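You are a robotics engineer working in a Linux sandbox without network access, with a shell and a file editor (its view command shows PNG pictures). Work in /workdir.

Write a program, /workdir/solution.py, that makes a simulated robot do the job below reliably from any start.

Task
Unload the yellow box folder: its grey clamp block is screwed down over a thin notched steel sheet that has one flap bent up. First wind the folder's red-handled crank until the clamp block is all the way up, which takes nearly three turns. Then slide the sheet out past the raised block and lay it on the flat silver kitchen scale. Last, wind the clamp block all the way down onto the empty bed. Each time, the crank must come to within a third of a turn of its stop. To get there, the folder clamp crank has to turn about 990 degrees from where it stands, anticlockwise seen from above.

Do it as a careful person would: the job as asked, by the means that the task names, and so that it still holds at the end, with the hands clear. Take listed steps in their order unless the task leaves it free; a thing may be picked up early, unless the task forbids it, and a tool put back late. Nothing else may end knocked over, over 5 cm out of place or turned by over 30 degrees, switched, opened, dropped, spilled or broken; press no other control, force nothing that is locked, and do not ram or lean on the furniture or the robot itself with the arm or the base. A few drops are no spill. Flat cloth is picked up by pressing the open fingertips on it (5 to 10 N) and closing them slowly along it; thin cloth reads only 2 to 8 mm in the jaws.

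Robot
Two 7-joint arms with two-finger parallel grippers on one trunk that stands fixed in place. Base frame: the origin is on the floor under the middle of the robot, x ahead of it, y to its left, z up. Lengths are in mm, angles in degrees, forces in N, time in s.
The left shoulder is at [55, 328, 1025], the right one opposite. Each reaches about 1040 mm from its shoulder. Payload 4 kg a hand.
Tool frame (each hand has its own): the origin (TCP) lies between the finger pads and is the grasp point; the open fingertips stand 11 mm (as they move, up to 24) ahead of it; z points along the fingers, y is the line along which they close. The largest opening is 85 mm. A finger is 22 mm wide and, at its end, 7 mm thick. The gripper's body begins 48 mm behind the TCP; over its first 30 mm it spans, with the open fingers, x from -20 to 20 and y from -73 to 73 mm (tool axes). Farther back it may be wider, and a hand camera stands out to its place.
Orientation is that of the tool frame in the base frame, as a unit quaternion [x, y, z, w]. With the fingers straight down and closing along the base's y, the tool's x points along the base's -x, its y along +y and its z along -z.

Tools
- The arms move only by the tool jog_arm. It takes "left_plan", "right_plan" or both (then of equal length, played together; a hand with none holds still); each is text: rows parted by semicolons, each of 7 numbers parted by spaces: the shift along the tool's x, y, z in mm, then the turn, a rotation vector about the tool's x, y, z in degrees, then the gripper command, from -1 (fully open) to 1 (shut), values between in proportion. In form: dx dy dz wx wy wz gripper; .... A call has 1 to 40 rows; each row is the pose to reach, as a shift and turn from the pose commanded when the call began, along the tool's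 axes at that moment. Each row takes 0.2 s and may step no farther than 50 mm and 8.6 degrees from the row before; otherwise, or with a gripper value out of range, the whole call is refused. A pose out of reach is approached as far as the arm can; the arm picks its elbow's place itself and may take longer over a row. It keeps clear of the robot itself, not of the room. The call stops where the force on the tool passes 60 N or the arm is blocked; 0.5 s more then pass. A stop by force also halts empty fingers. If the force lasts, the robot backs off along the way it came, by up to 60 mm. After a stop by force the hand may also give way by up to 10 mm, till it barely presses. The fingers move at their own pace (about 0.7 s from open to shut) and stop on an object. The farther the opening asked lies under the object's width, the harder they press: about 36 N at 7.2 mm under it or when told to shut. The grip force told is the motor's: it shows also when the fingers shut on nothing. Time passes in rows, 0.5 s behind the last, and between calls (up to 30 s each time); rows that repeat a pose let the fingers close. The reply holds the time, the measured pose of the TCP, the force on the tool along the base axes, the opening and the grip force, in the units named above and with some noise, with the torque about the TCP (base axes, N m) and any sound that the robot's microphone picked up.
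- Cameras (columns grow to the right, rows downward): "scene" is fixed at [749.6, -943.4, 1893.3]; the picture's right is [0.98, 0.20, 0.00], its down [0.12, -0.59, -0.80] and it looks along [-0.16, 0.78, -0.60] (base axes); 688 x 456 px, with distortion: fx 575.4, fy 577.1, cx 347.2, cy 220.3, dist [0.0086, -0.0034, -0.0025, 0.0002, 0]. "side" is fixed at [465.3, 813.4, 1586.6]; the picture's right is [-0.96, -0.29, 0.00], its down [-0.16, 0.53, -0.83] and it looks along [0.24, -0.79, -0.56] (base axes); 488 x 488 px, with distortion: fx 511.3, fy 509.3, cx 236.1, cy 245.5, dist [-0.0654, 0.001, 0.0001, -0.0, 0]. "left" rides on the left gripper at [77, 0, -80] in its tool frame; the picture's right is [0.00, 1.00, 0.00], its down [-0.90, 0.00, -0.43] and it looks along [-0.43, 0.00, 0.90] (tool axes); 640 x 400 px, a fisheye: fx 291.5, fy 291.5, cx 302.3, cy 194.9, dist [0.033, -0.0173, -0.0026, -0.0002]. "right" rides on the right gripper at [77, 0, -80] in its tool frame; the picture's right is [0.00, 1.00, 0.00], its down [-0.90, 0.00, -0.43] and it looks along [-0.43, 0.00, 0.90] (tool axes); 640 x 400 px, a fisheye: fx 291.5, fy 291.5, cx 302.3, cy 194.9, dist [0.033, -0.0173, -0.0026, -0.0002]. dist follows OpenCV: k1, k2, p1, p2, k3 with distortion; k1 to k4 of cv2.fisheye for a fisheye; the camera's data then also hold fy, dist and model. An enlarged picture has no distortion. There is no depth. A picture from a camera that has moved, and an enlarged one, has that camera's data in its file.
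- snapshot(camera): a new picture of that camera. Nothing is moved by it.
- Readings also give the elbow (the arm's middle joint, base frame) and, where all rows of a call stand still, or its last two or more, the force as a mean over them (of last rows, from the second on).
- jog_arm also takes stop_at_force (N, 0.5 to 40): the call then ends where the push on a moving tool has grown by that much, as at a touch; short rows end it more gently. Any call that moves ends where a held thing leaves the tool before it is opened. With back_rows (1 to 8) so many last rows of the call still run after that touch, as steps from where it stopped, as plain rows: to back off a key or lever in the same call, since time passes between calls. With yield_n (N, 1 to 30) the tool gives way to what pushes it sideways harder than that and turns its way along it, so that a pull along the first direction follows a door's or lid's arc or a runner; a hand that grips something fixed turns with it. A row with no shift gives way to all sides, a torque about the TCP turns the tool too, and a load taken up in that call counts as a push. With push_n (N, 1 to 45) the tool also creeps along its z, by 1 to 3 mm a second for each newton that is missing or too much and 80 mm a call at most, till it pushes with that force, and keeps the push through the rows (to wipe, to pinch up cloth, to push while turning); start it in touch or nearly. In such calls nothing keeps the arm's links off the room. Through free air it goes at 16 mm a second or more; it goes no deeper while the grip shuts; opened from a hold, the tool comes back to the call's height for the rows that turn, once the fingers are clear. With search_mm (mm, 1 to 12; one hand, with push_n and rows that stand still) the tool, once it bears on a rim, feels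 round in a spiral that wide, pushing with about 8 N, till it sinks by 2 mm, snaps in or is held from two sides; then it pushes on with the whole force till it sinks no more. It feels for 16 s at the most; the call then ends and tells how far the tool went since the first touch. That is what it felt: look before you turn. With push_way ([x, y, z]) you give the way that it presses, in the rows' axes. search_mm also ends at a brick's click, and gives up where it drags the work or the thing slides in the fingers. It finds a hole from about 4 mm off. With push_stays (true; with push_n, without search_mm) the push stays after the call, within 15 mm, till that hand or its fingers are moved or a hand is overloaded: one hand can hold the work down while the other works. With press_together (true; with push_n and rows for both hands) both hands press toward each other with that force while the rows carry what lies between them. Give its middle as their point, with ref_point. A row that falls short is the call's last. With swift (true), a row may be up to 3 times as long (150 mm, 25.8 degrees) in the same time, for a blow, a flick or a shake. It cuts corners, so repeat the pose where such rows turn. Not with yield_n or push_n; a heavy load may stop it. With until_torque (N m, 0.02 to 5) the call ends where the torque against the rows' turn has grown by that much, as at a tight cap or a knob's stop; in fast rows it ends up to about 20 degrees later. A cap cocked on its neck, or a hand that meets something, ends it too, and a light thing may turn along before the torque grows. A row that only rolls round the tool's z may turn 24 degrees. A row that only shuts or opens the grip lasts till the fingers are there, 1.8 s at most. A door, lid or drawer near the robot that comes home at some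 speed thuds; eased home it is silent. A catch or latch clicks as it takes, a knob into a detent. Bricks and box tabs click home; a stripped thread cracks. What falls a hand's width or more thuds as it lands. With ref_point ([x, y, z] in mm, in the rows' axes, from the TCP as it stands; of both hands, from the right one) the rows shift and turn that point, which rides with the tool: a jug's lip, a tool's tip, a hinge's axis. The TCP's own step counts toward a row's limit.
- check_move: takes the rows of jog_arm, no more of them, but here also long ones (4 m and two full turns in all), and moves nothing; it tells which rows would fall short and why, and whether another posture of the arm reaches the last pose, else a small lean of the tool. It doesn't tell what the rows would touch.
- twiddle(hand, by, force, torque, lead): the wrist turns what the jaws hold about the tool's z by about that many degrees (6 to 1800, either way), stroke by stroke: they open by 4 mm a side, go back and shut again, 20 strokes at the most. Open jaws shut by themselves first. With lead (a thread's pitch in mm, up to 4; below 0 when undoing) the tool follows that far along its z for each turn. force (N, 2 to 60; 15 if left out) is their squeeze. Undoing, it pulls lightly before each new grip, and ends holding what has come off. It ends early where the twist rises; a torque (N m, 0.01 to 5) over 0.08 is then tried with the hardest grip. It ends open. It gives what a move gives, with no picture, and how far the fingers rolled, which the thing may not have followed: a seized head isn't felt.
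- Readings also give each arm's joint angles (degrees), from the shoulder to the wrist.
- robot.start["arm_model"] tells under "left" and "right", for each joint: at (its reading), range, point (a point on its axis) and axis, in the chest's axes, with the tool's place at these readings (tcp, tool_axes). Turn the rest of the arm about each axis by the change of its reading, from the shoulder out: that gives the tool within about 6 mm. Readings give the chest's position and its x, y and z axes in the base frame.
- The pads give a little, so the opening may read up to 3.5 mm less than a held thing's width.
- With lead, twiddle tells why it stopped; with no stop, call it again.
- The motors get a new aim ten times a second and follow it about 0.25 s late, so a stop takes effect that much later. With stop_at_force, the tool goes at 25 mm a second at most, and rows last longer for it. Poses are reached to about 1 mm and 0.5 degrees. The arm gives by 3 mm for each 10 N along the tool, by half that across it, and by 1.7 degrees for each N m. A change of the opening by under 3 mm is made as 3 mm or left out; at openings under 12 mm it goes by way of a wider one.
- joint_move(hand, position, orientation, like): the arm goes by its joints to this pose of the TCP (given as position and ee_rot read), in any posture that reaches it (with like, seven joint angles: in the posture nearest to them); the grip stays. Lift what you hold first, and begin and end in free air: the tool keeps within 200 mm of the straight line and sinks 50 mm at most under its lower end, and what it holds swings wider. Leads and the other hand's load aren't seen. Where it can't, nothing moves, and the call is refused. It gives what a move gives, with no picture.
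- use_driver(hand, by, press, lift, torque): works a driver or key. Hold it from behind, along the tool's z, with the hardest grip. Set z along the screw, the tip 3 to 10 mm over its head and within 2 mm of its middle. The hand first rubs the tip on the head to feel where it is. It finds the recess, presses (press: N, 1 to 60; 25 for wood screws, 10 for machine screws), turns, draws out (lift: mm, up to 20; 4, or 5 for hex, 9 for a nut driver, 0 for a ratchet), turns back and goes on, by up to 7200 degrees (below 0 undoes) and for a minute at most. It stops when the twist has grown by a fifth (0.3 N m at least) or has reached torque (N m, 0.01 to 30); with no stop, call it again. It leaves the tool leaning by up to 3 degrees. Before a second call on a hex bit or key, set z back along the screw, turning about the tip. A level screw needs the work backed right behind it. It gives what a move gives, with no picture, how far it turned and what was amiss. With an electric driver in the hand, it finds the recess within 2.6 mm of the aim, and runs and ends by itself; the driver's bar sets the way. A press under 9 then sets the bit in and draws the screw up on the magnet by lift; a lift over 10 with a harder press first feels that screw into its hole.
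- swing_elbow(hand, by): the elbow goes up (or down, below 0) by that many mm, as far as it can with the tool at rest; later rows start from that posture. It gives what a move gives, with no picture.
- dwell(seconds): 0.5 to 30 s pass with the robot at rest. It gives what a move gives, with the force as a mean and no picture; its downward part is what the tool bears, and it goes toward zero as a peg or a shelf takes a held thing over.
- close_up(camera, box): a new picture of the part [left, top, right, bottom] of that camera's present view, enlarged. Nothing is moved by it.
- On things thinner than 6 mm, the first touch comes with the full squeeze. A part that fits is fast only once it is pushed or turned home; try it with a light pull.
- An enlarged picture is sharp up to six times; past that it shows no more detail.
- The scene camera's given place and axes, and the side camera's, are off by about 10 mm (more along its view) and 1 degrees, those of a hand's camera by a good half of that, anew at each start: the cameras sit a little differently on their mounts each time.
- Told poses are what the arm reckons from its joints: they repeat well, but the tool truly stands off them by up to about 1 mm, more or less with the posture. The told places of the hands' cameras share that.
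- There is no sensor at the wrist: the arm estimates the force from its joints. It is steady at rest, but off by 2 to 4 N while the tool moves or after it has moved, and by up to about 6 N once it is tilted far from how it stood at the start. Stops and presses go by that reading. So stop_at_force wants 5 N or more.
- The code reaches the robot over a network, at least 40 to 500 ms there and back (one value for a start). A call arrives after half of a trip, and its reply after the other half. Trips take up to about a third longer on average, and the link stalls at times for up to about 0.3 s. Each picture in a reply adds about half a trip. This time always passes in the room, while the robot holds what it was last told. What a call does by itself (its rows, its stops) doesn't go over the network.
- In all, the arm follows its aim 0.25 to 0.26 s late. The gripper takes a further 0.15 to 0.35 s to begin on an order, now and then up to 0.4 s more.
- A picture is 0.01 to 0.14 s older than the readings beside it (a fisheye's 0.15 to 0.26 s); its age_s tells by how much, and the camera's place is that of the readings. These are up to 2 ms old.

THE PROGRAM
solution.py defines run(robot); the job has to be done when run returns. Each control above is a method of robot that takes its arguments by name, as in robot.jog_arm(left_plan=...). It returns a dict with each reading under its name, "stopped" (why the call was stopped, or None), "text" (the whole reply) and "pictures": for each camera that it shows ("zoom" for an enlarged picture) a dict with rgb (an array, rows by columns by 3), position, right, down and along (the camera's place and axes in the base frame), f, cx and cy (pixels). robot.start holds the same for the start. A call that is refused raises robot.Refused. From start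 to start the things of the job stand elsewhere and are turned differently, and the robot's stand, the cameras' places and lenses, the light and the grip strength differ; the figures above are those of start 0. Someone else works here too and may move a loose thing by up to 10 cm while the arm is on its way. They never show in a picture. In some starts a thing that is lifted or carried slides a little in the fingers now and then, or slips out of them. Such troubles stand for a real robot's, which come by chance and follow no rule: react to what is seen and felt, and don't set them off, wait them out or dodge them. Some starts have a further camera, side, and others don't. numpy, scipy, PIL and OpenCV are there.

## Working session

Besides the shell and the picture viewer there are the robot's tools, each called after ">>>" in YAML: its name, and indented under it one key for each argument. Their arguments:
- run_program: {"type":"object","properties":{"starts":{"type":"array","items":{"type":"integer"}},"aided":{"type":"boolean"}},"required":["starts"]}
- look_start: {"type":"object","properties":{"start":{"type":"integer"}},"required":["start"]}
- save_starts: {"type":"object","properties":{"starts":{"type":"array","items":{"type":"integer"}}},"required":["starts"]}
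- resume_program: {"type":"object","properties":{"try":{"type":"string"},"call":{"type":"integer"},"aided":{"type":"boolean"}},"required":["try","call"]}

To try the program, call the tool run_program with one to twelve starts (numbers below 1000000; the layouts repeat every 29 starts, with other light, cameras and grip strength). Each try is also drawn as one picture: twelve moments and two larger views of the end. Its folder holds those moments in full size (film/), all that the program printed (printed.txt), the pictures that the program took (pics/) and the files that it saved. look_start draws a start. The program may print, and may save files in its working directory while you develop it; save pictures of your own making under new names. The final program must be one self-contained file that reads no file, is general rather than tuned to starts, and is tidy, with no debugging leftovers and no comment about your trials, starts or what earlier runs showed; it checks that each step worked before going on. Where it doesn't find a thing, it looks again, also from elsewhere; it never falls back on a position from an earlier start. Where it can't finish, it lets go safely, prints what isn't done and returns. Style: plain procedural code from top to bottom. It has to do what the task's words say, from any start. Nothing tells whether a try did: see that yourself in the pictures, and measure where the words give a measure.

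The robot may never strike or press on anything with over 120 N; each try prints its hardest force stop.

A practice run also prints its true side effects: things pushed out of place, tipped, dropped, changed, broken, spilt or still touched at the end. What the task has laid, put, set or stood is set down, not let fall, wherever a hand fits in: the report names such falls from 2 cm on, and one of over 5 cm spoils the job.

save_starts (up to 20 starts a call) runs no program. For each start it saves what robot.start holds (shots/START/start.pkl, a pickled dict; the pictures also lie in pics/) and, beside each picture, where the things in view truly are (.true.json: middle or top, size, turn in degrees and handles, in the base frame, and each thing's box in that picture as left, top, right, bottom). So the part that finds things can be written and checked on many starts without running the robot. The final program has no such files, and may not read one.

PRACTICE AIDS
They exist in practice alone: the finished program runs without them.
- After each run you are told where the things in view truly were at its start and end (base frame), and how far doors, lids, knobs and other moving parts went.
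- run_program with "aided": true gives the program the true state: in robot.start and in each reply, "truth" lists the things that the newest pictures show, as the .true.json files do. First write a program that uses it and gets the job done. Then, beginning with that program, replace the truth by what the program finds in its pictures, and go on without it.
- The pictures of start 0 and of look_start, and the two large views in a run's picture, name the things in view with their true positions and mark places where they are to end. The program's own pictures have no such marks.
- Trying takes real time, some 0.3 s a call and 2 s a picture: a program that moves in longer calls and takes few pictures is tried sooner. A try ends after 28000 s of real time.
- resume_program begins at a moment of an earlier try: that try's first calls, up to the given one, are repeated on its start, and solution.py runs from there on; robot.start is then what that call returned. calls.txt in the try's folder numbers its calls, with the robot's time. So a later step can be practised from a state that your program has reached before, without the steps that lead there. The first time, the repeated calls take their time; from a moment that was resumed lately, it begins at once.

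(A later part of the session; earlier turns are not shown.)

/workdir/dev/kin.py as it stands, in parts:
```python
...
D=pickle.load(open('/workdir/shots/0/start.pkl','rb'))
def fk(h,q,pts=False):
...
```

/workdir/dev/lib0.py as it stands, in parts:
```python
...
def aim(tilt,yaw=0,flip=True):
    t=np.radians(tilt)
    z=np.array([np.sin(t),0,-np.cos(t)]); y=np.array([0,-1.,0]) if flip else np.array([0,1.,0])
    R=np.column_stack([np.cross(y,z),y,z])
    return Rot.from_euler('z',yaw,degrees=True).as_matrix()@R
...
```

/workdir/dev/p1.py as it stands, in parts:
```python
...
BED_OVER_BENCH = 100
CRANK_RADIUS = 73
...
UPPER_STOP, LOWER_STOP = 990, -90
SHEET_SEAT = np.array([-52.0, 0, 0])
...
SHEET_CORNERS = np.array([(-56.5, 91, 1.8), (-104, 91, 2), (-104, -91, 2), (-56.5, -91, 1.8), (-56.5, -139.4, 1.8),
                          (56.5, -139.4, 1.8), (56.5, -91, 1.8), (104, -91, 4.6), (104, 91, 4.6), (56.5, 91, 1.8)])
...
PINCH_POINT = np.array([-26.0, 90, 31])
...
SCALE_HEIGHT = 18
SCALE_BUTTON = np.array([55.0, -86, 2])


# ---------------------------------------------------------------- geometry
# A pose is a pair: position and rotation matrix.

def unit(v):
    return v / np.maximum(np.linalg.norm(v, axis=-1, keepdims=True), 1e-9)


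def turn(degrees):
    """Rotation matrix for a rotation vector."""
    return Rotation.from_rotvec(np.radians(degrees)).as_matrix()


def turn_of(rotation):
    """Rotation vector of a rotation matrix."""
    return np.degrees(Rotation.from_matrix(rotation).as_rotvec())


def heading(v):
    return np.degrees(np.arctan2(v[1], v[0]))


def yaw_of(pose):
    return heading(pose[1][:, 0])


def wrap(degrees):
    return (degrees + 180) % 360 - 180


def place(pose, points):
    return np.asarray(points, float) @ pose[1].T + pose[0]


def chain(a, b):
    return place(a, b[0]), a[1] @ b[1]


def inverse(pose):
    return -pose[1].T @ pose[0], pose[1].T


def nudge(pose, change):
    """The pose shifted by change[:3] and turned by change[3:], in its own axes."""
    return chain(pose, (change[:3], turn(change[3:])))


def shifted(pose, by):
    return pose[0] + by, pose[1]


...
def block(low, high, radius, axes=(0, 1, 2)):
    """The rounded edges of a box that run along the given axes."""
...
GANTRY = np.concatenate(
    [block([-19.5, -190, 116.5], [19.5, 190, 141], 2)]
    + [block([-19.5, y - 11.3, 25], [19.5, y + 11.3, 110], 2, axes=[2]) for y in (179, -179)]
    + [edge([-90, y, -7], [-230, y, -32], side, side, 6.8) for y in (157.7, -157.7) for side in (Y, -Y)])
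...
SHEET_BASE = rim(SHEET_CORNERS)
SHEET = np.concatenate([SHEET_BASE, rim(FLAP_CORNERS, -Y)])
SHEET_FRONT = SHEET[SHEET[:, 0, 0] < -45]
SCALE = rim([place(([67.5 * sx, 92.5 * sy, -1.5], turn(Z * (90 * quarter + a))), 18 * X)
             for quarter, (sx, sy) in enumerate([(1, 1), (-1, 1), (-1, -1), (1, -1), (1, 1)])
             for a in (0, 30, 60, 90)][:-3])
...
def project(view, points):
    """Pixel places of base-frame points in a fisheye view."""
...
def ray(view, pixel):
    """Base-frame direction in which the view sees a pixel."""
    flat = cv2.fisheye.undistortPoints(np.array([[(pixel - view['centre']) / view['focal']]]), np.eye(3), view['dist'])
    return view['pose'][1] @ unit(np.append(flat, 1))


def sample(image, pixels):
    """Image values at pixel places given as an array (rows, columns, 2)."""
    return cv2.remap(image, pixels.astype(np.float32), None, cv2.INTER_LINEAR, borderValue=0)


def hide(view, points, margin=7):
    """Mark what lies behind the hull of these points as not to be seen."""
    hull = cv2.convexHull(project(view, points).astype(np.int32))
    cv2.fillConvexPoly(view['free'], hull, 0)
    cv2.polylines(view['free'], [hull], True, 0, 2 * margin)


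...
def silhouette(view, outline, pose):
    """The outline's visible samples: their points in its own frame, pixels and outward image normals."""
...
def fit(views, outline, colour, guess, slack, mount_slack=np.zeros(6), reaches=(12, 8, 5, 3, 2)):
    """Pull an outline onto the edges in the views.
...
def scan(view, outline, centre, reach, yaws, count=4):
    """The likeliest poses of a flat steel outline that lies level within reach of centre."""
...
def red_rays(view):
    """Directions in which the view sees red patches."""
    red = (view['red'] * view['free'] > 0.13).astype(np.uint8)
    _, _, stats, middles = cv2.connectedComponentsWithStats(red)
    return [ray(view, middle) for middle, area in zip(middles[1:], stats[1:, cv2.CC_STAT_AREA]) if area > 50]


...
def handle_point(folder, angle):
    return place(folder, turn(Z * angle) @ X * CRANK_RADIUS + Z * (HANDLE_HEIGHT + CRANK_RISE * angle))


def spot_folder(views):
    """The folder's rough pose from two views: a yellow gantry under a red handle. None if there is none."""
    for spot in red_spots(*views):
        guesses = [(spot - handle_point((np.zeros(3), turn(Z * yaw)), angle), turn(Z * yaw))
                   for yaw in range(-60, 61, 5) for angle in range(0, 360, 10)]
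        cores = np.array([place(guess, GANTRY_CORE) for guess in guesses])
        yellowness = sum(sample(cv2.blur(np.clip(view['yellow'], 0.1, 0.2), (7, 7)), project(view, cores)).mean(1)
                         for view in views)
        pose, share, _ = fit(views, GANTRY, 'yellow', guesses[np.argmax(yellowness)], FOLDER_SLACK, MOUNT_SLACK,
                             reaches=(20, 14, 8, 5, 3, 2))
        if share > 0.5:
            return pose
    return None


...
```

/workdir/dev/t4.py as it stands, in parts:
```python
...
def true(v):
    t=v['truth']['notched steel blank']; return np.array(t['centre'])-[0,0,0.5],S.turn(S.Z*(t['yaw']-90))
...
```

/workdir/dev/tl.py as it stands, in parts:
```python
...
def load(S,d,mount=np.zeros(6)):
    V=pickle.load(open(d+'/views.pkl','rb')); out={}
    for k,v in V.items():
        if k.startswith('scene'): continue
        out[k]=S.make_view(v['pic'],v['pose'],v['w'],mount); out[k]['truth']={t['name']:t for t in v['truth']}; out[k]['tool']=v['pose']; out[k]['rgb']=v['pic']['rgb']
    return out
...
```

```bash
cd /workdir; cat > dev/k2.py <<'E'
import sys; sys.path.insert(0,'dev')
from kin import *
np.set_printoptions(suppress=True,precision=0,linewidth=200)
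m=D['arm_model']['left']; print(m['range'],m['at']); print(np.array(fk('left',[0]*7,True)))
def ik(p,R,q0,swivel=None):
    def f(q):
        a,b=fk('left',q); r=[*(a-p),*Rot.from_matrix(b@R.T).as_rotvec()*300]
        if swivel is None: return np.r_[r,(q-q0)*0.02]
        P=fk('left',q,True); sh,e,w=P[1],P[3],P[5]; sh=np.array([60,330,1025.]); u=(p-R[:,2]*309.5-sh); u/=np.linalg.norm(u); up=np.array([0,0,1.])-u*u[2]; up/=np.linalg.norm(up); s=np.cross(up,u)
        return np.r_[r,np.degrees(np.arctan2((e-sh)@s,(e-sh)@up))-swivel,(q-q0)*0.002]
    q=least_squares(f,q0).x; return q
if __name__=='__main__':
  for px,py in [(682,330),(682,130),(832,330),(832,130)]:
    print(px,py); t=np.interp(px,[682,832],[47,58]); cy=np.degrees(np.arctan2(py-330,px-60))/2
    for name,p,R in [('g1',(450,330,1280),aim(68,-8)),('g2',(450,150,1280),aim(68,-8)),('cr near',(px-90,py,1200),aim(55,cy)),('cr far',(px+80,py,1200),aim(55,cy)),('s1',(px-190,py+20,1082),aim(t,0)),('pinch',(px-78,py+90,991),aim(t,0)),('pull',(px-208,py+90,1028),aim(t,0)),('side',(px-208,py-100,1028),aim(t,0)),('side2',(px-170,py-240,1028),aim(t,-30)),('place',(px-9,py-359,909),aim(t,-35))]:
        o=[]
        for sw in (0,35):
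            q=ik(np.array(p,float),R,np.array([-40,30,50,100,-30,40,0.]) if sw else np.array([10,10,0,100,0,40,0.]),sw); o.append('%s e%s'%(q,fk('left',q,True)[3]))
        print('  %-8s'%name,*o)
E
python dev/k2.py
```

```text
[[-175.0, 175.0], [-126.0, 126.0], [-175.0, 175.0], [2.0, 145.0], [-175.0, 175.0], [-117.0, 117.0], [-175.0, 175.0]] [-109.36, -21.4, -76.86, 89.85, -20.92, 94.81, -148.38]
[[  60.  330.  896.]
 [  60.  335. 1025.]
 [  60.  342. 1235.]
 [  60.  335. 1446.]
 [  60.  329. 1654.]
 [  60.  329. 1760.]
 [  60.  329. 1927.]]
682 330
  g1       [-22. -29.  -0. 118. -51.  37.  57.] e[-128.  259. 1394.] [ 27. -33.  18. 119.  17.  25.  -8.] e[-141.  438. 1379.]
  g2       [ 51. -19.  -1. 114.  63.  46. -74.] e[ -23.  440. 1422.] [113. -27.  32. 115.  82.  77. -86.] e[ 141.  503. 1400.]
  cr near  [-11.  -4. -10. 106.  -3.  23.   3.] e[  31.  330. 1445.] [ 91. -23.  65. 108.  62.  39. -52.] e[  71.  492. 1413.]
  cr far   [ 2. 19.  4. 79. -3. 27.  3.] e[ 197.  330. 1423.] [-36.  30. -62.  78.  58.  39. -39.] e[ 223.  461. 1390.]
  s1       [-10. -10.  -3. 127. -19.  16.  23.] e[ -11.  323. 1439.] [ 73. -26.  54. 129.  65.  33. -59.] e[  16.  504. 1405.]
  pinch    [ -13.   16.    4.  121. -101.   13.  112.] e[ 169.  361. 1430.] [-65.  33. -69. 119. -80. -21. 102.] e[ 147.  535. 1382.]
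  pull     [-36.  -4. -10. 135. -76.  20.  93.] e[  33.  317. 1445.] [ 65. -26.  68. 136.  74.  16. -54.] e[  -8.  497. 1405.]
  side     [ 15.  -3. -12. 134.  74.  20. -93.] e[  38.  342. 1445.] [120. -26.  70. 136. -93. -54.  77.] e[ 158.  482. 1405.]
  side2    [ 33.   6.   8. 124. -57.   5.  59.] e[ 102.  309. 1443.] [-36.  28. -84. 123. -90. -31. 101.] e[ 210.  452. 1399.]
  place    [ 29.  40.   2.  97.  61.  -7. -57.] e[ 297.  203. 1348.] [  1.  50. -46.  96. -74. -23.  98.] e[ 377.  333. 1301.]
682 130
  g1       [-22. -29.  -0. 118. -51.  37.  57.] e[-128.  259. 1394.] [ 27. -33.  18. 119.  17.  25.  -8.] e[-141.  438. 1379.]
  g2       [ 51. -19.  -1. 114.  63.  46. -74.] e[ -23.  440. 1422.] [113. -27.  32. 115.  82.  77. -86.] e[ 141.  503. 1400.]
  cr near  [ 49.   2.  21. 101.  34.  29. -43.] e[  75.  322. 1445.] [-37.  24. -93.  99.  75.  54. -70.] e[ 184.  439. 1412.]
  cr far   [ 21.  23.   3.  73.  14.  30. -19.] e[ 217.  274. 1411.] [-11.  33. -57.  71.  65.  45. -49.] e[ 279.  381. 1380.]
  s1       [ 33.   0.  -8. 119.  56.  35. -80.] e[  62.  335. 1446.] [ 140.  -26.   76.  121. -102.  -66.   82.] e[ 201.  436. 1407.]
  pinch    [ 22.  16.   3. 120. -83. -13.  70.] e[ 172.  291. 1429.] [-29.  33. -68. 118. -80. -46.  78.] e[ 253.  447. 1380.]
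  pull     [ 14.  -2. -15. 133.  74.  21. -94.] e[  43.  340. 1445.] [124. -26.  71. 135. -93. -56.  75.] e[ 168.  475. 1405.]
  side     [  61.   14.    4.  113.   63.   42. -103.] e[ 116.  240. 1432.] [  9.  31. -70. 112. -96. -74.  66.] e[ 273.  306. 1387.]
  side2    [ 54.  22.   3. 103.  54.  18. -68.] e[ 156.  208. 1416.] [ 12.  35. -61. 101. -92. -47.  93.] e[ 295.  287. 1372.]
  place    [ 46.  53.   2.  68.  24.  14. -32.] e[ 296.   93. 1280.] [ 28.  59. -40.  67.  83.  33. -65.] e[ 381.  170. 1244.]
832 330
  g1       [-22. -29.  -0. 118. -51.  37.  57.] e[-128.  259. 1394.] [ 27. -33.  18. 119.  17.  25.  -8.] e[-141.  438. 1379.]
  g2       [ 51. -19.  -1. 114.  63.  46. -74.] e[ -23.  440. 1422.] [113. -27.  32. 115.  82.  77. -86.] e[ 141.  503. 1400.]
  cr near  [ 3. 16.  4. 83. -3. 26.  3.] e[ 178.  330. 1429.] [-40.  29. -66.  82.  59.  39. -42.] e[ 205.  466. 1396.]
  cr far   [ 1. 43.  4. 39. -4. 43.  2.] e[ 347.  330. 1332.] [-12.  47. -39.  38.  41.  47. -16.] e[ 358.  398. 1314.]
  s1       [  1.  10.   5. 118.  36.  -7. -34.] e[ 132.  335. 1439.] [114. -29.  97. 120. -71. -29.  87.] e[ 152.  508. 1395.]
  pinch    [-10.  32.   2. 104.  40. -18. -33.] e[ 278.  376. 1382.] [-44.  44. -52. 103. -47. -21.  74.] e[ 260.  535. 1333.]
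  pull     [-14.  15.   4. 124.  44. -22. -33.] e[ 166.  362. 1431.] [-66.  33. -69. 123. -43. -23.  67.] e[ 140.  538. 1382.]
  side     [ 21.  15.   4. 124. -43. -21.  31.] e[ 167.  295. 1430.] [-31.  33. -69. 122. -63. -50.  65.] e[ 247.  453. 1381.]
  side2    [ 18.  23.   3. 111.  48. -17. -40.] e[ 219.  284. 1412.] [-24.  37. -60. 110. -53. -20.  78.] e[ 285.  438. 1364.]
  place    [ 22.  54.   2.  75.  65. -15. -58.] e[ 379.  209. 1270.] [  2.  61. -39.  74. -58. -10.  92.] e[ 427.  324. 1231.]
832 130
  g1       [-22. -29.  -0. 118. -51.  37.  57.] e[-128.  259. 1394.] [ 27. -33.  18. 119.  17.  25.  -8.] e[-141.  438. 1379.]
  g2       [ 51. -19.  -1. 114.  63.  46. -74.] e[ -23.  440. 1422.] [113. -27.  32. 115.  82.  77. -86.] e[ 141.  503. 1400.]
  cr near  [ 23.  21.   3.  77.  20.  30. -26.] e[ 200.  275. 1418.] [-12.  32. -60.  75.  69.  47. -54.] e[ 269.  385. 1386.]
  cr far   [17. 49.  5. 26.  4. 50. -9.] e[ 367.  244. 1299.] [  9.  52. -35.  25.  45.  54. -19.] e[ 387.  287. 1286.]
  s1       [  32.   15.    4.  110.   90.   23. -107.] e[ 158.  275. 1430.] [-18.  32. -69. 109. -78. -55.  77.] e[ 263.  406. 1386.]
  pinch    [ 16.  32.   2. 103. -41. -17.  32.] e[ 279.  274. 1380.] [-18.  44. -51. 102. -60. -42.  71.] e[ 332.  425. 1332.]
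  pull     [ 23.  16.   4. 123. -47. -22.  33.] e[ 168.  291. 1430.] [-29.  33. -69. 122. -64. -51.  65.] e[ 252.  447. 1381.]
  side     [  46.   27.    2.  105.   90.   36. -118.] e[ 195.  196. 1400.] [  9.  39. -56. 103. -76. -66.  66.] e[ 321.  297. 1353.]
  side2    [ 41.  33.   2.  93. -63.  -8.  57.] e[ 238.  183. 1377.] [ 10.  44. -50.  91. -71. -35.  87.] e[ 344.  287. 1333.]
  place    [37. 68.  3. 43. -1. 11. -2.] e[ 372.   97. 1184.] [  27.   72.  -35.   42. -106.  -20.  134.] e[ 419.  157. 1161.]
```

```bash
cd /workdir; python - <<'E'
s=open('dev/p1.py').read()
a=s.index("\n\nFOLDER_SLACK"); s=s[:a]+"\n"
s=s.replace('''SCALE_BUTTON = np.array([55.0, -86, 2])
''','''SCALE_BUTTON = np.array([55.0, -86, 2])

# How far a first guess may be off: shifts along x, y, z, then turns about them.
FOLDER_SLACK = np.array([50, 50, 50, 0, 0, 10])
MOUNT_SLACK = np.array([4, 4, 9, 0.5, 0.5, 0.5])
LEVEL_SLACK = np.array([15, 15, 1, 0, 0, 5])
HELD_SLACK = np.array([10, 1, 10, 1.5, 8, 0.7])
LOOSE_SLACK = np.array([20, 20, 20, 10, 10, 8])

# The left arm, its posture with the elbow out to the side, and the gripper commands.
SHOULDER = np.array([55.0, 328, 1025])
WRIST_TO_TCP = 309
POSTURE = [-25, 33, -65, 105, 90, 45, -80]
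OPEN, ROUND_HANDLE, ROUND_FLAP, SHUT = -1, -0.3, 0.3, 1
''')
open('dev/p1.py','w').write(s)
E
cat > dev/p2.py <<'E'

def spot_handle(view, folder, near):
    """The crank's angle, within half a turn of near. None if the handle isn't seen on its circle."""
    eye = view['pose'][0]
    for way in red_rays(view):
        spot = place(inverse(folder), eye + way * (handle_point(folder, near)[2] - eye[2]) / way[2])
        if abs(np.hypot(spot[0], spot[1]) - CRANK_RADIUS) < 15:
            return near + wrap(heading(spot) - near)
    return None


def spot_scale(view, centre, reach, yaws):
    """The scale's pose within reach of centre, or None."""
    fits = [fit([view], SCALE, 'steel', guess, LEVEL_SLACK, reaches=(6, 4, 2))
            for guess in scan(view, SCALE, centre, reach, yaws)]
    fits = [(pose, share) for pose, share, _ in fits if len(silhouette(view, SCALE, pose)[0]) > 0.3 * len(SCALE)]
    pose, share = max(fits, key=lambda entry: entry[1], default=(None, 0))
    return pose if share > 0.8 else None


def button_end(view, scale):
    """The scale's pose, turned about if need be so that its dark button lies at SCALE_BUTTON."""
    poses = [scale, chain(scale, (np.zeros(3), turn(Z * 180)))]
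    patch = SCALE_BUTTON + np.array([(x, y, 0) for x in range(-9, 10, 3) for y in range(-9, 10, 3)])
    return min(poses, key=lambda pose: sample(view['light'], project(view, place(pose, patch))[None]).mean())


def hide_sheet(view, sheet):
    """Mark what lies behind the held sheet as not to be seen."""
    for x, y in itertools.product(range(-104, 104, 26), range(-140, 91, 24)):
        if y > -100 or -60 < x < 50:
            hide(view, place(sheet, [(x + dx, min(y + dy, 91), 0) for dx in (0, 26) for dy in (0, 24)]))


# ---------------------------------------------------------------- moving
# The dict "arm" holds the robot, its latest reading, the correction of the camera's mount,
# and under "hold" the sheet's pose in the tool frame while it is held.

def aim(tilt, yaw, roll=0):
    """Tool orientation: fingers raised from straight down by tilt, pointing toward yaw, camera on top."""
    return turn(Z * yaw) @ turn(Y * -tilt) @ np.diag([1, -1, -1]) @ turn(Z * roll)


def tool_pose(arm):
    reading = arm['reading']
    return np.array(reading['left_position'], float), Rotation.from_quat(reading['left_ee_rot']).as_matrix()


def backed_off(pose, distance):
    return shifted(pose, -distance * pose[1][:, 2])


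def play(arm, start, poses, grip, **options):
    """Run through poses from the commanded pose start. Returns why the call stopped, or None."""
    rows = [chain(inverse(start), pose) for pose in poses]
    plan = ';'.join(' '.join(f'{value:.3f}' for value in (*shift, *turn_of(rotation), grip)) for shift, rotation in rows)
    arm['reading'] = arm['robot'].jog_arm(left_plan=plan, **options)
    return arm['reading']['stopped']


def glide(arm, target, grip, step=30, **options):
    """Go straight toward a pose and come to rest. Returns why the call stopped, or None."""
    start = tool_pose(arm)
    shift, rotation = chain(inverse(start), target)
    change = np.concatenate([shift, turn_of(rotation)])
    count = int(min(39, 1 + max(np.linalg.norm(shift) / step, np.linalg.norm(change[3:]) * 4 / step)))
    return play(arm, start, [nudge(start, change * k / count) for k in range(1, count + 1)] + [target], grip, **options)


def arrived(arm, target):
    shift, rotation = chain(inverse(tool_pose(arm)), target)
    return np.linalg.norm(shift) < 6 and np.linalg.norm(turn_of(rotation)) < 3


def move(arm, target, grip=OPEN, step=30):
    """Go straight to a pose through free air, with a higher elbow if the arm falls short."""
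    for _ in range(2):
        stopped = glide(arm, target, grip, step)
        if stopped:
            raise RuntimeError(f'a move was cut short: {stopped}')
        if arrived(arm, target):
            return
        arm['reading'] = arm['robot'].swing_elbow(hand='left', by=100)
    raise RuntimeError(f'the arm cannot reach {np.round(target[0])}')


def take_posture(arm, target):
    """Go by the joints to a pose high in the air, in the working posture."""
    arm['reading'] = arm['robot'].joint_move(hand='left', position=target[0].tolist(), like=POSTURE,
                                             orientation=Rotation.from_matrix(target[1]).as_quat().tolist())
    if not arrived(arm, target):
        raise RuntimeError('the arm did not reach its working posture')


def snap(arm):
    picture = arm['robot'].snapshot(camera='left')['pictures']['left']
    return make_view(picture, tool_pose(arm), arm['reading']['left_grip_width'], arm['mount'])


def look(arm, frame, position, tilt, yaw, roll=0):
    """Take a picture from a tool pose given in a frame."""
    move(arm, chain(frame, (position, aim(tilt, yaw, roll))))
    return snap(arm)


def rise_over(arm, folder):
    """Go high over the folder's front, clear of everything, and renew the arm's posture there."""
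    home = chain(folder, ([-200, 0, 380], aim(55, 0)))
    move(arm, home)
    take_posture(arm, home)


# ---------------------------------------------------------------- the folder and its crank

def find_folder(arm):
    """Find the folder, then measure its pose and the camera's mount from several sides."""
    base = (np.zeros(3), np.eye(3))
    take_posture(arm, (np.array([480.0, 330, 1320]), aim(68, -8)))
    views = [snap(arm)]
    for y, yaw in ((150, -8), (0, -20), (250, 15), (480, 15)):
        views = [views[-1], look(arm, base, [480, y, 1320], 68, yaw)]
        folder = spot_folder(views)
        if folder is None:
            continue
        views += [look(arm, folder, [-220, -60, 232], 72, 5, -35),
                  look(arm, folder, [-200, 170, 222], 70, -30),
                  look(arm, folder, [-160, 40, 302], 42, -8, 35)]
        folder, share, mount = fit(views, GANTRY, 'yellow', folder, FOLDER_SLACK, MOUNT_SLACK)
        if share > 0.55:
            arm['mount'] = mount
            return folder
    raise RuntimeError('the folder was not found')


def read_crank(arm, folder, near):
    """See where the crank stands, within half a turn of near."""
    rise_over(arm, folder)
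    angle = spot_handle(snap(arm), folder, near)
    for y, yaw in ((90, -20), (-90, 10)):
        if angle is None:
            angle = spot_handle(look(arm, folder, [-200, y, 340], 62, yaw), folder, near)
    if angle is None:
        raise RuntimeError('the crank handle was not found')
    return angle


def crank_pose(folder, angle):
    """The tool pose that holds the handle. The tool keeps its heading, so the handle rolls on the pads."""
    yaw = heading(folder[0] - SHOULDER) / 2
    forward, handle = turn(Z * yaw) @ X, handle_point(folder, angle)
    rolled = 12 * (handle - folder[0]) @ forward / CRANK_RADIUS
    return handle + forward * (rolled - 7) + 2 * Z, aim(55, yaw)


def holds_handle(arm):
    return 16 < arm['reading']['left_grip_width'] < 30


def crank_stroke(arm, folder, angle, stop):
    """Take the handle and wind toward the stop. Returns the angle reached and whether the stop was felt."""
    way = np.sign(stop - (UPPER_STOP + LOWER_STOP) / 2)
    move(arm, backed_off(crank_pose(folder, angle), 80), ROUND_HANDLE)
    stopped = glide(arm, crank_pose(folder, angle), ROUND_HANDLE, 15, stop_at_force=15)
    if not stopped:
        glide(arm, crank_pose(folder, angle), SHUT)
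    last = False
    while not stopped and not last and holds_handle(arm):
        left = (stop - angle) * way
        last = left < 46
        sweep = way * (max(left, 0) + 20 if last else min(90, left - 45))
        angles = np.linspace(angle, angle + sweep, int(abs(sweep) / 9) + 2)
        poses = [crank_pose(folder, a) for a in angles]
        stopped = play(arm, poses[0], poses[1:], SHUT, **({'stop_at_force': 14} if last else {}))
        angle = angles[np.argmin([np.linalg.norm(pose[0] - tool_pose(arm)[0]) for pose in poses])]
        if not last and angle != angles[-1]:
            break
    felt = last and bool(stopped) and holds_handle(arm)
    glide(arm, tool_pose(arm), ROUND_HANDLE)
    move(arm, backed_off(tool_pose(arm), 90), ROUND_HANDLE)
    return angle, felt


def wind(arm, folder, angle, stop):
    """Wind the crank until its stop is both felt and seen. Returns the angle at which it stands."""
    angle = read_crank(arm, folder, angle)
    for _ in range(6):
        angle, felt = crank_stroke(arm, folder, angle, stop)
        angle = read_crank(arm, folder, angle)
        if felt and abs(angle - stop) < 20:
            return angle
    raise RuntimeError(f'the crank stands {abs(angle - stop):.0f} degrees from its stop')


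# ---------------------------------------------------------------- the sheet and the scale

def find_scale(arm, folder):
    """Look for the scale on the bench, to either side of the folder."""
    top = folder[0][2] - BED_OVER_BENCH + SCALE_HEIGHT
    for y, yaw in ((-130, -45), (-250, -55), (-250, -20), (130, 40)):
        view = look(arm, folder, [-190, y, 260], 55, yaw)
        eye, way = view['pose'][0], ray(view, view['centre'] - [0, 60])
        scale = spot_scale(view, eye + way * (top - eye[2]) / way[2], 300, range(-90, 90, 3))
        if scale is not None:
            return button_end(view, scale)
    raise RuntimeError('the scale was not found')


def find_seated_sheet(arm, folder):
    """The sheet's pose on the bed, from the part that sticks out in front of the block. None if it isn't there."""
    for position, yaw in (([-190, 20, 122], 0), ([-150, 170, 112], -25)):
        view = look(arm, folder, position, 50, yaw)
        sheet, share, _ = fit([view], SHEET_FRONT, 'steel', chain(folder, (SHEET_SEAT, np.eye(3))), LEVEL_SLACK)
        if share > 0.65:
            return sheet
    return None


def find_loose_sheet(arm, folder, near):
    """The sheet's pose where it was laid or has fallen, about the pose near."""
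    frame = np.append(near[0][:2], folder[0][2]), turn(Z * yaw_of(near))
    views = [look(arm, frame, [-170, 30, 120], 50, 0)]
    for position, yaw in (([-150, 130, 180], -20), ([-190, 20, 200], 0)):
        views.append(look(arm, frame, position, 50, yaw))
        guesses = [guess for depth in (0, 50, BED_OVER_BENCH - SCALE_HEIGHT, BED_OVER_BENCH)
                   for guess in scan(views[-1], SHEET_BASE, frame[0] - depth * Z, 180, range(0, 360, 3), count=2)]
        sheet, share, _ = max((fit(views, SHEET, 'steel', guess, LOOSE_SLACK) for guess in guesses),
                              key=lambda entry: entry[1])
        if share > 0.55:
            return sheet
    raise RuntimeError('the sheet was not found')


def place_on(scale):
    """The sheet's pose on the scale: as near to the middle as leaves the scale's button free."""
    rotation = turn(Z * max(heading(scale[0] - SHOULDER), -35))
    outline = SHEET_CORNERS[:, :2].astype(np.float32)
    shifts = sorted(itertools.product(range(-40, 41, 2), range(-40, 41, 2), [0]), key=np.linalg.norm)
    for shift in shifts:
        sheet = scale[0] + shift, rotation
        button = place(inverse(sheet), place(scale, SCALE_BUTTON))
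        if cv2.pointPolygonTest(outline, button[:2].tolist(), True) < -15:
            break
    return sheet


def lies_on(sheet, scale):
    """Whether the sheet lies flat about the middle of the scale."""
    shift, rotation = chain(inverse(scale), sheet)
    return np.hypot(shift[0], shift[1]) < 40 and abs(shift[2]) < 7 and rotation[2, 2] > np.cos(np.radians(4))


def pinch(arm, sheet, goal):
    """Take the sheet by its bent flap, with the fingers as steep as still lets the arm reach the goal."""
    for tilt in range(47, 63):
        grasp = PINCH_POINT, aim(tilt, 0)
        if np.linalg.norm(backed_off(chain(goal, grasp), WRIST_TO_TCP)[0] - SHOULDER) < 690:
            break
    target = chain(sheet, grasp)
    move(arm, backed_off(target, 70), ROUND_FLAP)
    if glide(arm, target, ROUND_FLAP, 10, stop_at_force=10):
        return False
    glide(arm, target, SHUT)
    arm['hold'] = inverse(grasp)
    return True


def see_held_sheet(arm):
    """Measure how the sheet sits in the fingers now. Returns the view, or None if the sheet is gone."""
    view, tool = snap(arm), tool_pose(arm)
    sheet, share, _ = fit([view], SHEET_BASE, 'steel', chain(tool, arm['hold']), HELD_SLACK, reaches=(25, 15, 8, 5, 3, 2))
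    if share > 0.5:
        arm['hold'] = chain(inverse(tool), sheet)
    hide_sheet(view, chain(tool, arm['hold']))
    return view


def carry(arm, sheet, step=15, **options):
    """Bring the held sheet to a pose. Returns whether it is still held."""
    target = chain(sheet, inverse(arm['hold']))
    for _ in range(2):
        stopped = glide(arm, target, SHUT, step, **options)
        if stopped and 'left the tool' in stopped:
            return False
        if stopped:
            raise RuntimeError(f'the sheet met something: {stopped}')
        if arrived(arm, target):
            return True
        arm['reading'] = arm['robot'].swing_elbow(hand='left', by=100)
    raise RuntimeError(f'the arm cannot bring the sheet to {np.round(sheet[0])}')


def release(arm):
    """Open the fingers a little and draw them up off the flap."""
    tool = tool_pose(arm)
    glide(arm, tool, 0.5)
    arm['hold'] = None
    move(arm, shifted(backed_off(tool, 20), 45 * Z), 0.5, 15)


def bring_to_scale(arm, folder, sheet, scale):
    """Slide the held sheet out to the front, carry it past the folder and lay it down. Returns the scale's pose."""
    x, y, z = place(inverse(folder), sheet[0])
    side = np.sign(place(inverse(folder), scale[0])[1])
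    if not (carry(arm, shifted(sheet, folder[1] @ [0, 2, 3]))
            and carry(arm, shifted(sheet, folder[1] @ [-182 - x, 2, 3]), 8, stop_at_force=20)
            and carry(arm, chain(folder, ([-182, y, 38], np.eye(3))))
            and carry(arm, chain(folder, ([-182, 310 * side, 38], np.eye(3))))):
        return scale
    goal = place_on(scale)
    before = shifted(goal, goal[1] @ [-130, 0, 50])
    if not (carry(arm, shifted(before, 70 * Z)) and carry(arm, before)):
        return scale
    view = see_held_sheet(arm)
    seen = spot_scale(view, scale[0], 130, yaw_of(scale) + np.arange(-45, 46, 3))
    if seen is None:
        raise RuntimeError('the scale is no longer seen')
    scale = seen
    goal = place_on(scale)
    if not (carry(arm, shifted(goal, 50 * Z)) and carry(arm, shifted(goal, 20 * Z))):
        return scale
    see_held_sheet(arm)
    if glide(arm, chain(shifted(goal, Z), inverse(arm['hold'])), SHUT, 3, stop_at_force=6):
        glide(arm, shifted(tool_pose(arm), 2 * Z), SHUT)
    return scale


def unload(arm, folder):
    """Take the sheet from the bed to the scale, and take it up again if it doesn't end there."""
    scale = find_scale(arm, folder)
    sheet = find_seated_sheet(arm, folder)
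    if sheet is None:
        raise RuntimeError('the sheet was not found on the bed')
    for _ in range(1):
        if pinch(arm, sheet, place_on(scale)):
            scale = bring_to_scale(arm, folder, sheet, scale)
            sheet = chain(tool_pose(arm), arm['hold'])
        release(arm)
        sheet = find_loose_sheet(arm, folder, sheet)
        if lies_on(sheet, scale):
            return
    raise RuntimeError('the sheet does not lie on the scale')


def let_go(arm):
    """Set down the sheet if it is held, open the fingers and draw them back."""
    if arm['hold'] is not None:
        glide(arm, shifted(tool_pose(arm), -150 * Z), SHUT, 5, stop_at_force=7)
    tool = tool_pose(arm)
    glide(arm, tool, ROUND_HANDLE)
    glide(arm, backed_off(tool, 90), ROUND_HANDLE, 15, stop_at_force=20)


def run(robot):
    arm = {'robot': robot, 'reading': robot.start, 'mount': np.zeros(6), 'hold': None}
    to_do = ['wind the clamp block up', 'lay the sheet on the scale', 'wind the clamp block down']
    try:
        folder = find_folder(arm)
        angle = wind(arm, folder, 0, UPPER_STOP)
        to_do.pop(0)
        unload(arm, folder)
        to_do.pop(0)
        wind(arm, folder, angle, LOWER_STOP)
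        print('Done: the sheet lies on the scale and the clamp block is down on the empty bed.')
    except (RuntimeError, robot.Refused) as trouble:
        print(f'Stopped, as {trouble}. Not done: {", ".join(to_do)}.')
        let_go(arm)
E
cat > dev/hook.py <<'E'

# ======== dev harness
import pickle as _pk
_LOG=[]; _V=[]; _run=run
def _f(x):
    if isinstance(x,tuple) and len(x)==2 and isinstance(x[1],np.ndarray) and x[1].shape==(3,3): return 'P(%s %s)'%(np.round(x[0],1).tolist(),np.round(turn_of(x[1]),1).tolist())
    if isinstance(x,(tuple,list)): return '('+', '.join(_f(v) for v in x)+')'
    if isinstance(x,dict): return '{}'
    if isinstance(x,(float,np.floating,np.ndarray)): return str(np.round(x,2).tolist())
    return str(x)
def _wrap(n):
    f=globals()[n]
    def g(*a,**k):
        r=f(*a,**k); _LOG.append('## %s -> %s'%(n,_f(r))); return r
    globals()[n]=g
for _n in 'fit spot_folder find_folder spot_handle crank_stroke spot_scale find_scale find_seated_sheet find_loose_sheet lies_on pinch place_on'.split():
    if _n in globals(): _wrap(_n)
_mv=make_view
def make_view(picture,tool,opening,mount):
    _V.append(dict(pic=picture,pose=tool,w=opening,mount=mount,truth=_P.truth)); _LOG.append('-- view %d'%(len(_V)-1)); return _mv(picture,tool,opening,mount)
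class _P:
    truth=None; n=0; tamper=None
    def __init__(s,r): s.r=r; s.start=r.start; s.Refused=r.Refused
    def __getattr__(s,n):
        def g(**k):
            if _P.tamper: k=_P.tamper(s.r,n,k)
            r=getattr(s.r,n)(**k); _P.n+=1; _P.truth=r.get('truth'); t=''
            for x in _P.truth or []:
                if x['name']=='notched steel blank': t+=' sheet%s y%s t%s'%(x['centre'],x['yaw'],x['tilt'])
                if x['name']=='folder clamp crank': t+=' now%s'%x['now']
            if 'left_position' in r:
                extra=[l for l in r['text'].split('\n') if 'out of reach' in l or 'sound' in l or 'microphone' in l]
                _LOG.append('%d %s t%.0f p%s F%s w%s/%s q%s ey%.0f %s %s%s'%(_P.n,n[:5],r['time_s'],r['left_position'],r['left_ft_force'],r['left_grip_width'],r['left_grasp_force'],[round(v) for v in r['left_joint angles']],r['left_elbow'][1],r['stopped'] or '',extra or '',t))
            elif t: _LOG.append('%d %s%s'%(_P.n,n,t))
            return r
        return g
def run(robot):
    try: _run(_P(robot))
    finally:
        open('log.txt','w').write('\n'.join(_LOG)+'\n'); _pk.dump(_V,open('views.pkl','wb'))
E
cat dev/p1.py dev/p2.py dev/hook.py > solution.py; python -c "import solution"; python - <<'E'
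import json
for s in range(29):
    t={x['name']:x for c in ('scene','side','left') for x in (json.load(open(f'/workdir/shots/{s}/pics/000_{c}.true.json'))['things'] if __import__('os').path.exists(f'/workdir/shots/{s}/pics/000_{c}.true.json') else [])}
    print(s,t['kitchen scale']['centre'][0]+22,t['kitchen scale']['centre'][1]+460,end=' | ')
E
```

```text
0 732.0 330.0 | 1 682.0 230.0 | 2 682.0 180.0 | 3 832.0 130.0 | 4 682.0 230.0 | 5 782.0 180.0 | 6 782.0 230.0 | 7 682.0 330.0 | 8 682.0 130.0 | 9 782.0 230.0 | 10 682.0 230.0 | 11 682.0 280.0 | 12 682.0 130.0 | 13 682.0 330.0 | 14 832.0 280.0 | 15 682.0 330.0 | 16 732.0 180.0 | 17 682.0 230.0 | 18 832.0 280.0 | 19 732.0 230.0 | 20 732.0 130.0 | 21 782.0 280.0 | 22 732.0 130.0 | 23 682.0 230.0 | 24 732.0 230.0 | 25 732.0 330.0 | 26 782.0 230.0 | 27 732.0 230.0 | 28 782.0 180.0 | 
```

>>> run_program:
  starts: [3,7,8,14]
  aided: true

```text
start 3: the program ran to its end; ended at 406 s after 172 calls; force stops 0; side effects: none; picture: runs/011_start3/film.png
truly, at the start (base frame, mm): folder clamp crank middle [869.0, 130.0, 1141.0], turned to 90.0 degrees (shut 0.0, open 1080.0); notched steel blank middle [780.0, 130.0, 961.0], turned 90.0 degrees; kitchen scale middle [810.0, -330.0, 869.0], turned 0.0 degrees; folder apron lever middle [690.0, 130.0, 942.0], turned to -0.0 degrees (shut 0.0, open 93.0); long flap middle [702.0, 130.0, 961.0], turned to 0.0 degrees (shut 0.0, open 90.0); end flap middle [780.0, 220.0, 984.0], turned to 90.0 degrees (shut 0.0, open 90.0)
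truly, at the end (base frame, mm): folder clamp crank middle [859.0, 104.0, 1140.0], turned to 46.7 degrees (shut 0.0, open 1080.0); notched steel blank middle [792.0, -319.0, 879.0], turned 55.0 degrees; kitchen scale middle [810.0, -330.0, 869.0], turned 0.0 degrees; long flap middle [728.0, -273.0, 878.0], turned to -0.0 degrees (shut 0.0, open 90.0); end flap middle [727.0, -411.0, 879.0], turned to 1.0 degrees (shut 0.0, open 90.0)
truly, parts that move: folder clamp crank turns from 0 (shut) to 1080 (open) degrees: 90 at the start, 46.7 to 1079.8 on the way, 46.7 at the end; folder apron lever turns from 0 (shut) to 93 (open) degrees: -0 at the start, -0 to -0 on the way, -0 at the end; long flap turns from 0 (shut) to 90 (open) degrees: 0 at the start, 0 to 0 on the way, -0 at the end; end flap turns from 0 (shut) to 90 (open) degrees: 90 at the start, 1 to 90 on the way, 1 at the end; long flap turns from 0 (shut) to 90 (open) degrees: 0 at the start, 0 to 0 on the way, -0 at the end; end flap turns from 0 (shut) to 90 (open) degrees: 1 at the start, 1 to 1 on the way, 1 at the end; folder clamp finger slides from 0 (shut) to 24 (open) mm: 2 at the start, 1 to 24 on the way, 1 at the end; end flap turns from 0 (shut) to 90 (open) degrees: 90 at the start, 90 to 90 on the way, 90 at the end
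Stopped, as the crank stands 46 degrees from its stop. Not done: wind the clamp block down.

start 7: the program ran to its end; ended at 155 s after 80 calls; force stops 0; side effects: none; picture: runs/011_start7/film.png
truly, at the start (base frame, mm): folder clamp crank middle [719.0, 330.0, 1141.0], turned to 90.0 degrees (shut 0.0, open 1080.0); notched steel blank middle [630.0, 330.0, 961.0], turned 90.0 degrees; kitchen scale middle [660.0, -130.0, 869.0], turned 0.0 degrees; long flap middle [552.0, 330.0, 961.0], turned to 0.0 degrees (shut 0.0, open 90.0); folder apron lever middle [540.0, 330.0, 942.0], turned to -0.0 degrees (shut 0.0, open 93.0); end flap middle [630.0, 420.0, 984.0], turned to 90.0 degrees (shut 0.0, open 90.0); end flap middle [630.0, 217.0, 961.0], turned to 1.0 degrees (shut 0.0, open 90.0); folder clamp finger middle [678.0, 330.0, 989.0], slid to 2.0 (shut 0.0, open 24.0); long flap middle [709.0, 330.0, 962.0], turned to 3.2 degrees (shut 0.0, open 90.0); batch card middle [610.0, -590.0, 860.0], turned -90.0 degrees; kitchen scale tare button middle [715.0, -216.0, 879.0], slid to -0.0 (shut 0.0, open 2.0)
truly, at the end (base frame, mm): folder clamp crank middle [653.0, 307.0, 1162.0], turned to 1028.2 degrees (shut 0.0, open 1080.0); notched steel blank middle [630.0, 330.0, 960.0], turned 90.0 degrees; kitchen scale middle [660.0, -130.0, 869.0], turned 0.0 degrees; batch card middle [610.0, -590.0, 860.0], turned -90.0 degrees; kitchen scale tare button middle [715.0, -216.0, 879.0], slid to -0.0 (shut 0.0, open 2.0)
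truly, parts that move: folder clamp crank turns from 0 (shut) to 1080 (open) degrees: 90 at the start, 90 to 1028.2 on the way, 1028.2 at the end; long flap turns from 0 (shut) to 90 (open) degrees: 0 at the start, 0 to 0 on the way, -0 at the end; folder apron lever turns from 0 (shut) to 93 (open) degrees: -0 at the start, -0 to -0 on the way, -0 at the end; end flap turns from 0 (shut) to 90 (open) degrees: 90 at the start, 90 to 90 on the way, 90 at the end; end flap turns from 0 (shut) to 90 (open) degrees: 1 at the start, 1 to 1 on the way, 1 at the end; folder clamp finger slides from 0 (shut) to 24 (open) mm: 2 at the start, 2 to 22.8 on the way, 22.8 at the end; long flap turns from 0 (shut) to 90 (open) degrees: 3.2 at the start, 3.2 to 3.2 on the way, 3.2 at the end; kitchen scale tare button slides from 0 (shut) to 2 (open) mm: -0 at the start, -0 to -0 on the way, -0 at the end
Stopped, as the crank stands 50 degrees from its stop. Not done: wind the clamp block up, lay the sheet on the scale, wind the clamp block down.

start 8: the program ran to its end; ended at 310 s after 157 calls; force stops 0; side effects: none; picture: runs/011_start8/film.png
truly, at the start (base frame, mm): folder clamp crank middle [719.0, 130.0, 1141.0], turned to 90.0 degrees (shut 0.0, open 1080.0); notched steel blank middle [630.0, 130.0, 961.0], turned 90.0 degrees; kitchen scale middle [660.0, -330.0, 869.0], turned 0.0 degrees; end flap middle [630.0, 220.0, 984.0], turned to 90.0 degrees (shut 0.0, open 90.0); long flap middle [552.0, 130.0, 961.0], turned to 0.0 degrees (shut 0.0, open 90.0); folder apron lever middle [540.0, 130.0, 942.0], turned to -0.0 degrees (shut 0.0, open 93.0); folder clamp finger middle [678.0, 130.0, 989.0], slid to 2.0 (shut 0.0, open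 24.0); long flap middle [709.0, 130.0, 962.0], turned to 3.2 degrees (shut 0.0, open 90.0); kitchen scale tare button middle [715.0, -416.0, 879.0], slid to -0.0 (shut 0.0, open 2.0); end flap middle [630.0, 17.0, 961.0], turned to 1.0 degrees (shut 0.0, open 90.0)
truly, at the end (base frame, mm): folder clamp crank middle [682.0, 93.0, 1139.0], turned to -0.0 degrees (shut 0.0, open 1080.0); notched steel blank middle [641.0, -317.0, 878.0], turned 56.0 degrees; kitchen scale middle [660.0, -330.0, 869.0], turned 0.0 degrees; long flap middle [576.0, -273.0, 878.0], turned to -0.0 degrees (shut 0.0, open 90.0); end flap middle [576.0, -411.0, 879.0], turned to 1.0 degrees (shut 0.0, open 90.0); end flap middle [692.0, -243.0, 902.0], turned to 89.8 degrees (shut 0.0, open 90.0); folder apron lever middle [540.0, 130.0, 942.0], turned to -0.0 degrees (shut 0.0, open 93.0); folder clamp finger middle [678.0, 130.0, 987.0], slid to -0.0 (shut 0.0, open 24.0); long flap middle [705.0, -362.0, 880.0], turned to 3.2 degrees (shut 0.0, open 90.0); kitchen scale tare button middle [715.0, -416.0, 879.0], slid to -0.0 (shut 0.0, open 2.0)
truly, parts that move: folder clamp crank turns from 0 (shut) to 1080 (open) degrees: 90 at the start, -0 to 1080 on the way, -0 at the end; end flap turns from 0 (shut) to 90 (open) degrees: 90 at the start, 90 to 90 on the way, 90 at the end; long flap turns from 0 (shut) to 90 (open) degrees: 0 at the start, 0 to 0 on the way, -0 at the end; folder apron lever turns from 0 (shut) to 93 (open) degrees: -0 at the start, -0 to -0 on the way, -0 at the end; folder clamp finger slides from 0 (shut) to 24 (open) mm: 2 at the start, -0 to 24 on the way, -0 at the end; long flap turns from 0 (shut) to 90 (open) degrees: 3.2 at the start, 3.2 to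 3.2 on the way, 3.2 at the end; kitchen scale tare button slides from 0 (shut) to 2 (open) mm: -0 at the start, -0 to -0 on the way, -0 at the end; end flap turns from 0 (shut) to 90 (open) degrees: 1 at the start, 1 to 1 on the way, 1 at the end
Done: the sheet lies on the scale and the clamp block is down on the empty bed.

start 14: the program ran to its end; ended at 312 s after 157 calls; force stops 0; side effects: none; picture: runs/011_start14/film.png
truly, at the start (base frame, mm): folder clamp crank middle [869.0, 280.0, 1141.0], turned to 90.0 degrees (shut 0.0, open 1080.0); notched steel blank middle [780.0, 280.0, 961.0], turned 90.0 degrees; kitchen scale middle [810.0, -180.0, 869.0], turned 0.0 degrees; folder apron lever middle [690.0, 280.0, 942.0], turned to -0.0 degrees (shut 0.0, open 93.0); long flap middle [702.0, 280.0, 961.0], turned to 0.0 degrees (shut 0.0, open 90.0); end flap middle [780.0, 370.0, 984.0], turned to 90.0 degrees (shut 0.0, open 90.0)
truly, at the end (base frame, mm): folder clamp crank middle [832.0, 243.0, 1139.0], turned to 0.0 degrees (shut 0.0, open 1080.0); notched steel blank middle [792.0, -170.0, 879.0], turned 56.0 degrees; kitchen scale middle [810.0, -180.0, 869.0], turned 0.0 degrees; folder apron lever middle [690.0, 280.0, 942.0], turned to -0.0 degrees (shut 0.0, open 93.0); folder clamp finger middle [828.0, 280.0, 987.0], slid to -0.0 (shut 0.0, open 24.0); end flap middle [728.0, -264.0, 879.0], turned to 1.0 degrees (shut 0.0, open 90.0)
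truly, parts that move: folder clamp crank turns from 0 (shut) to 1080 (open) degrees: 90 at the start, -0 to 1080 on the way, 0 at the end; folder apron lever turns from 0 (shut) to 93 (open) degrees: -0 at the start, -0 to -0 on the way, -0 at the end; long flap turns from 0 (shut) to 90 (open) degrees: 0 at the start, 0 to 0 on the way, 0 at the end; end flap turns from 0 (shut) to 90 (open) degrees: 90 at the start, 1 to 90 on the way, 1 at the end; long flap turns from 0 (shut) to 90 (open) degrees: 0 at the start, 0 to 0 on the way, -0 at the end; end flap turns from 0 (shut) to 90 (open) degrees: 1 at the start, 1 to 1 on the way, 1 at the end; folder clamp finger slides from 0 (shut) to 24 (open) mm: 2 at the start, -0 to 24 on the way, -0 at the end; end flap turns from 0 (shut) to 90 (open) degrees: 90 at the start, 90 to 90 on the way, 90 at the end
Done: the sheet lies on the scale and the clamp block is down on the empty bed.
```

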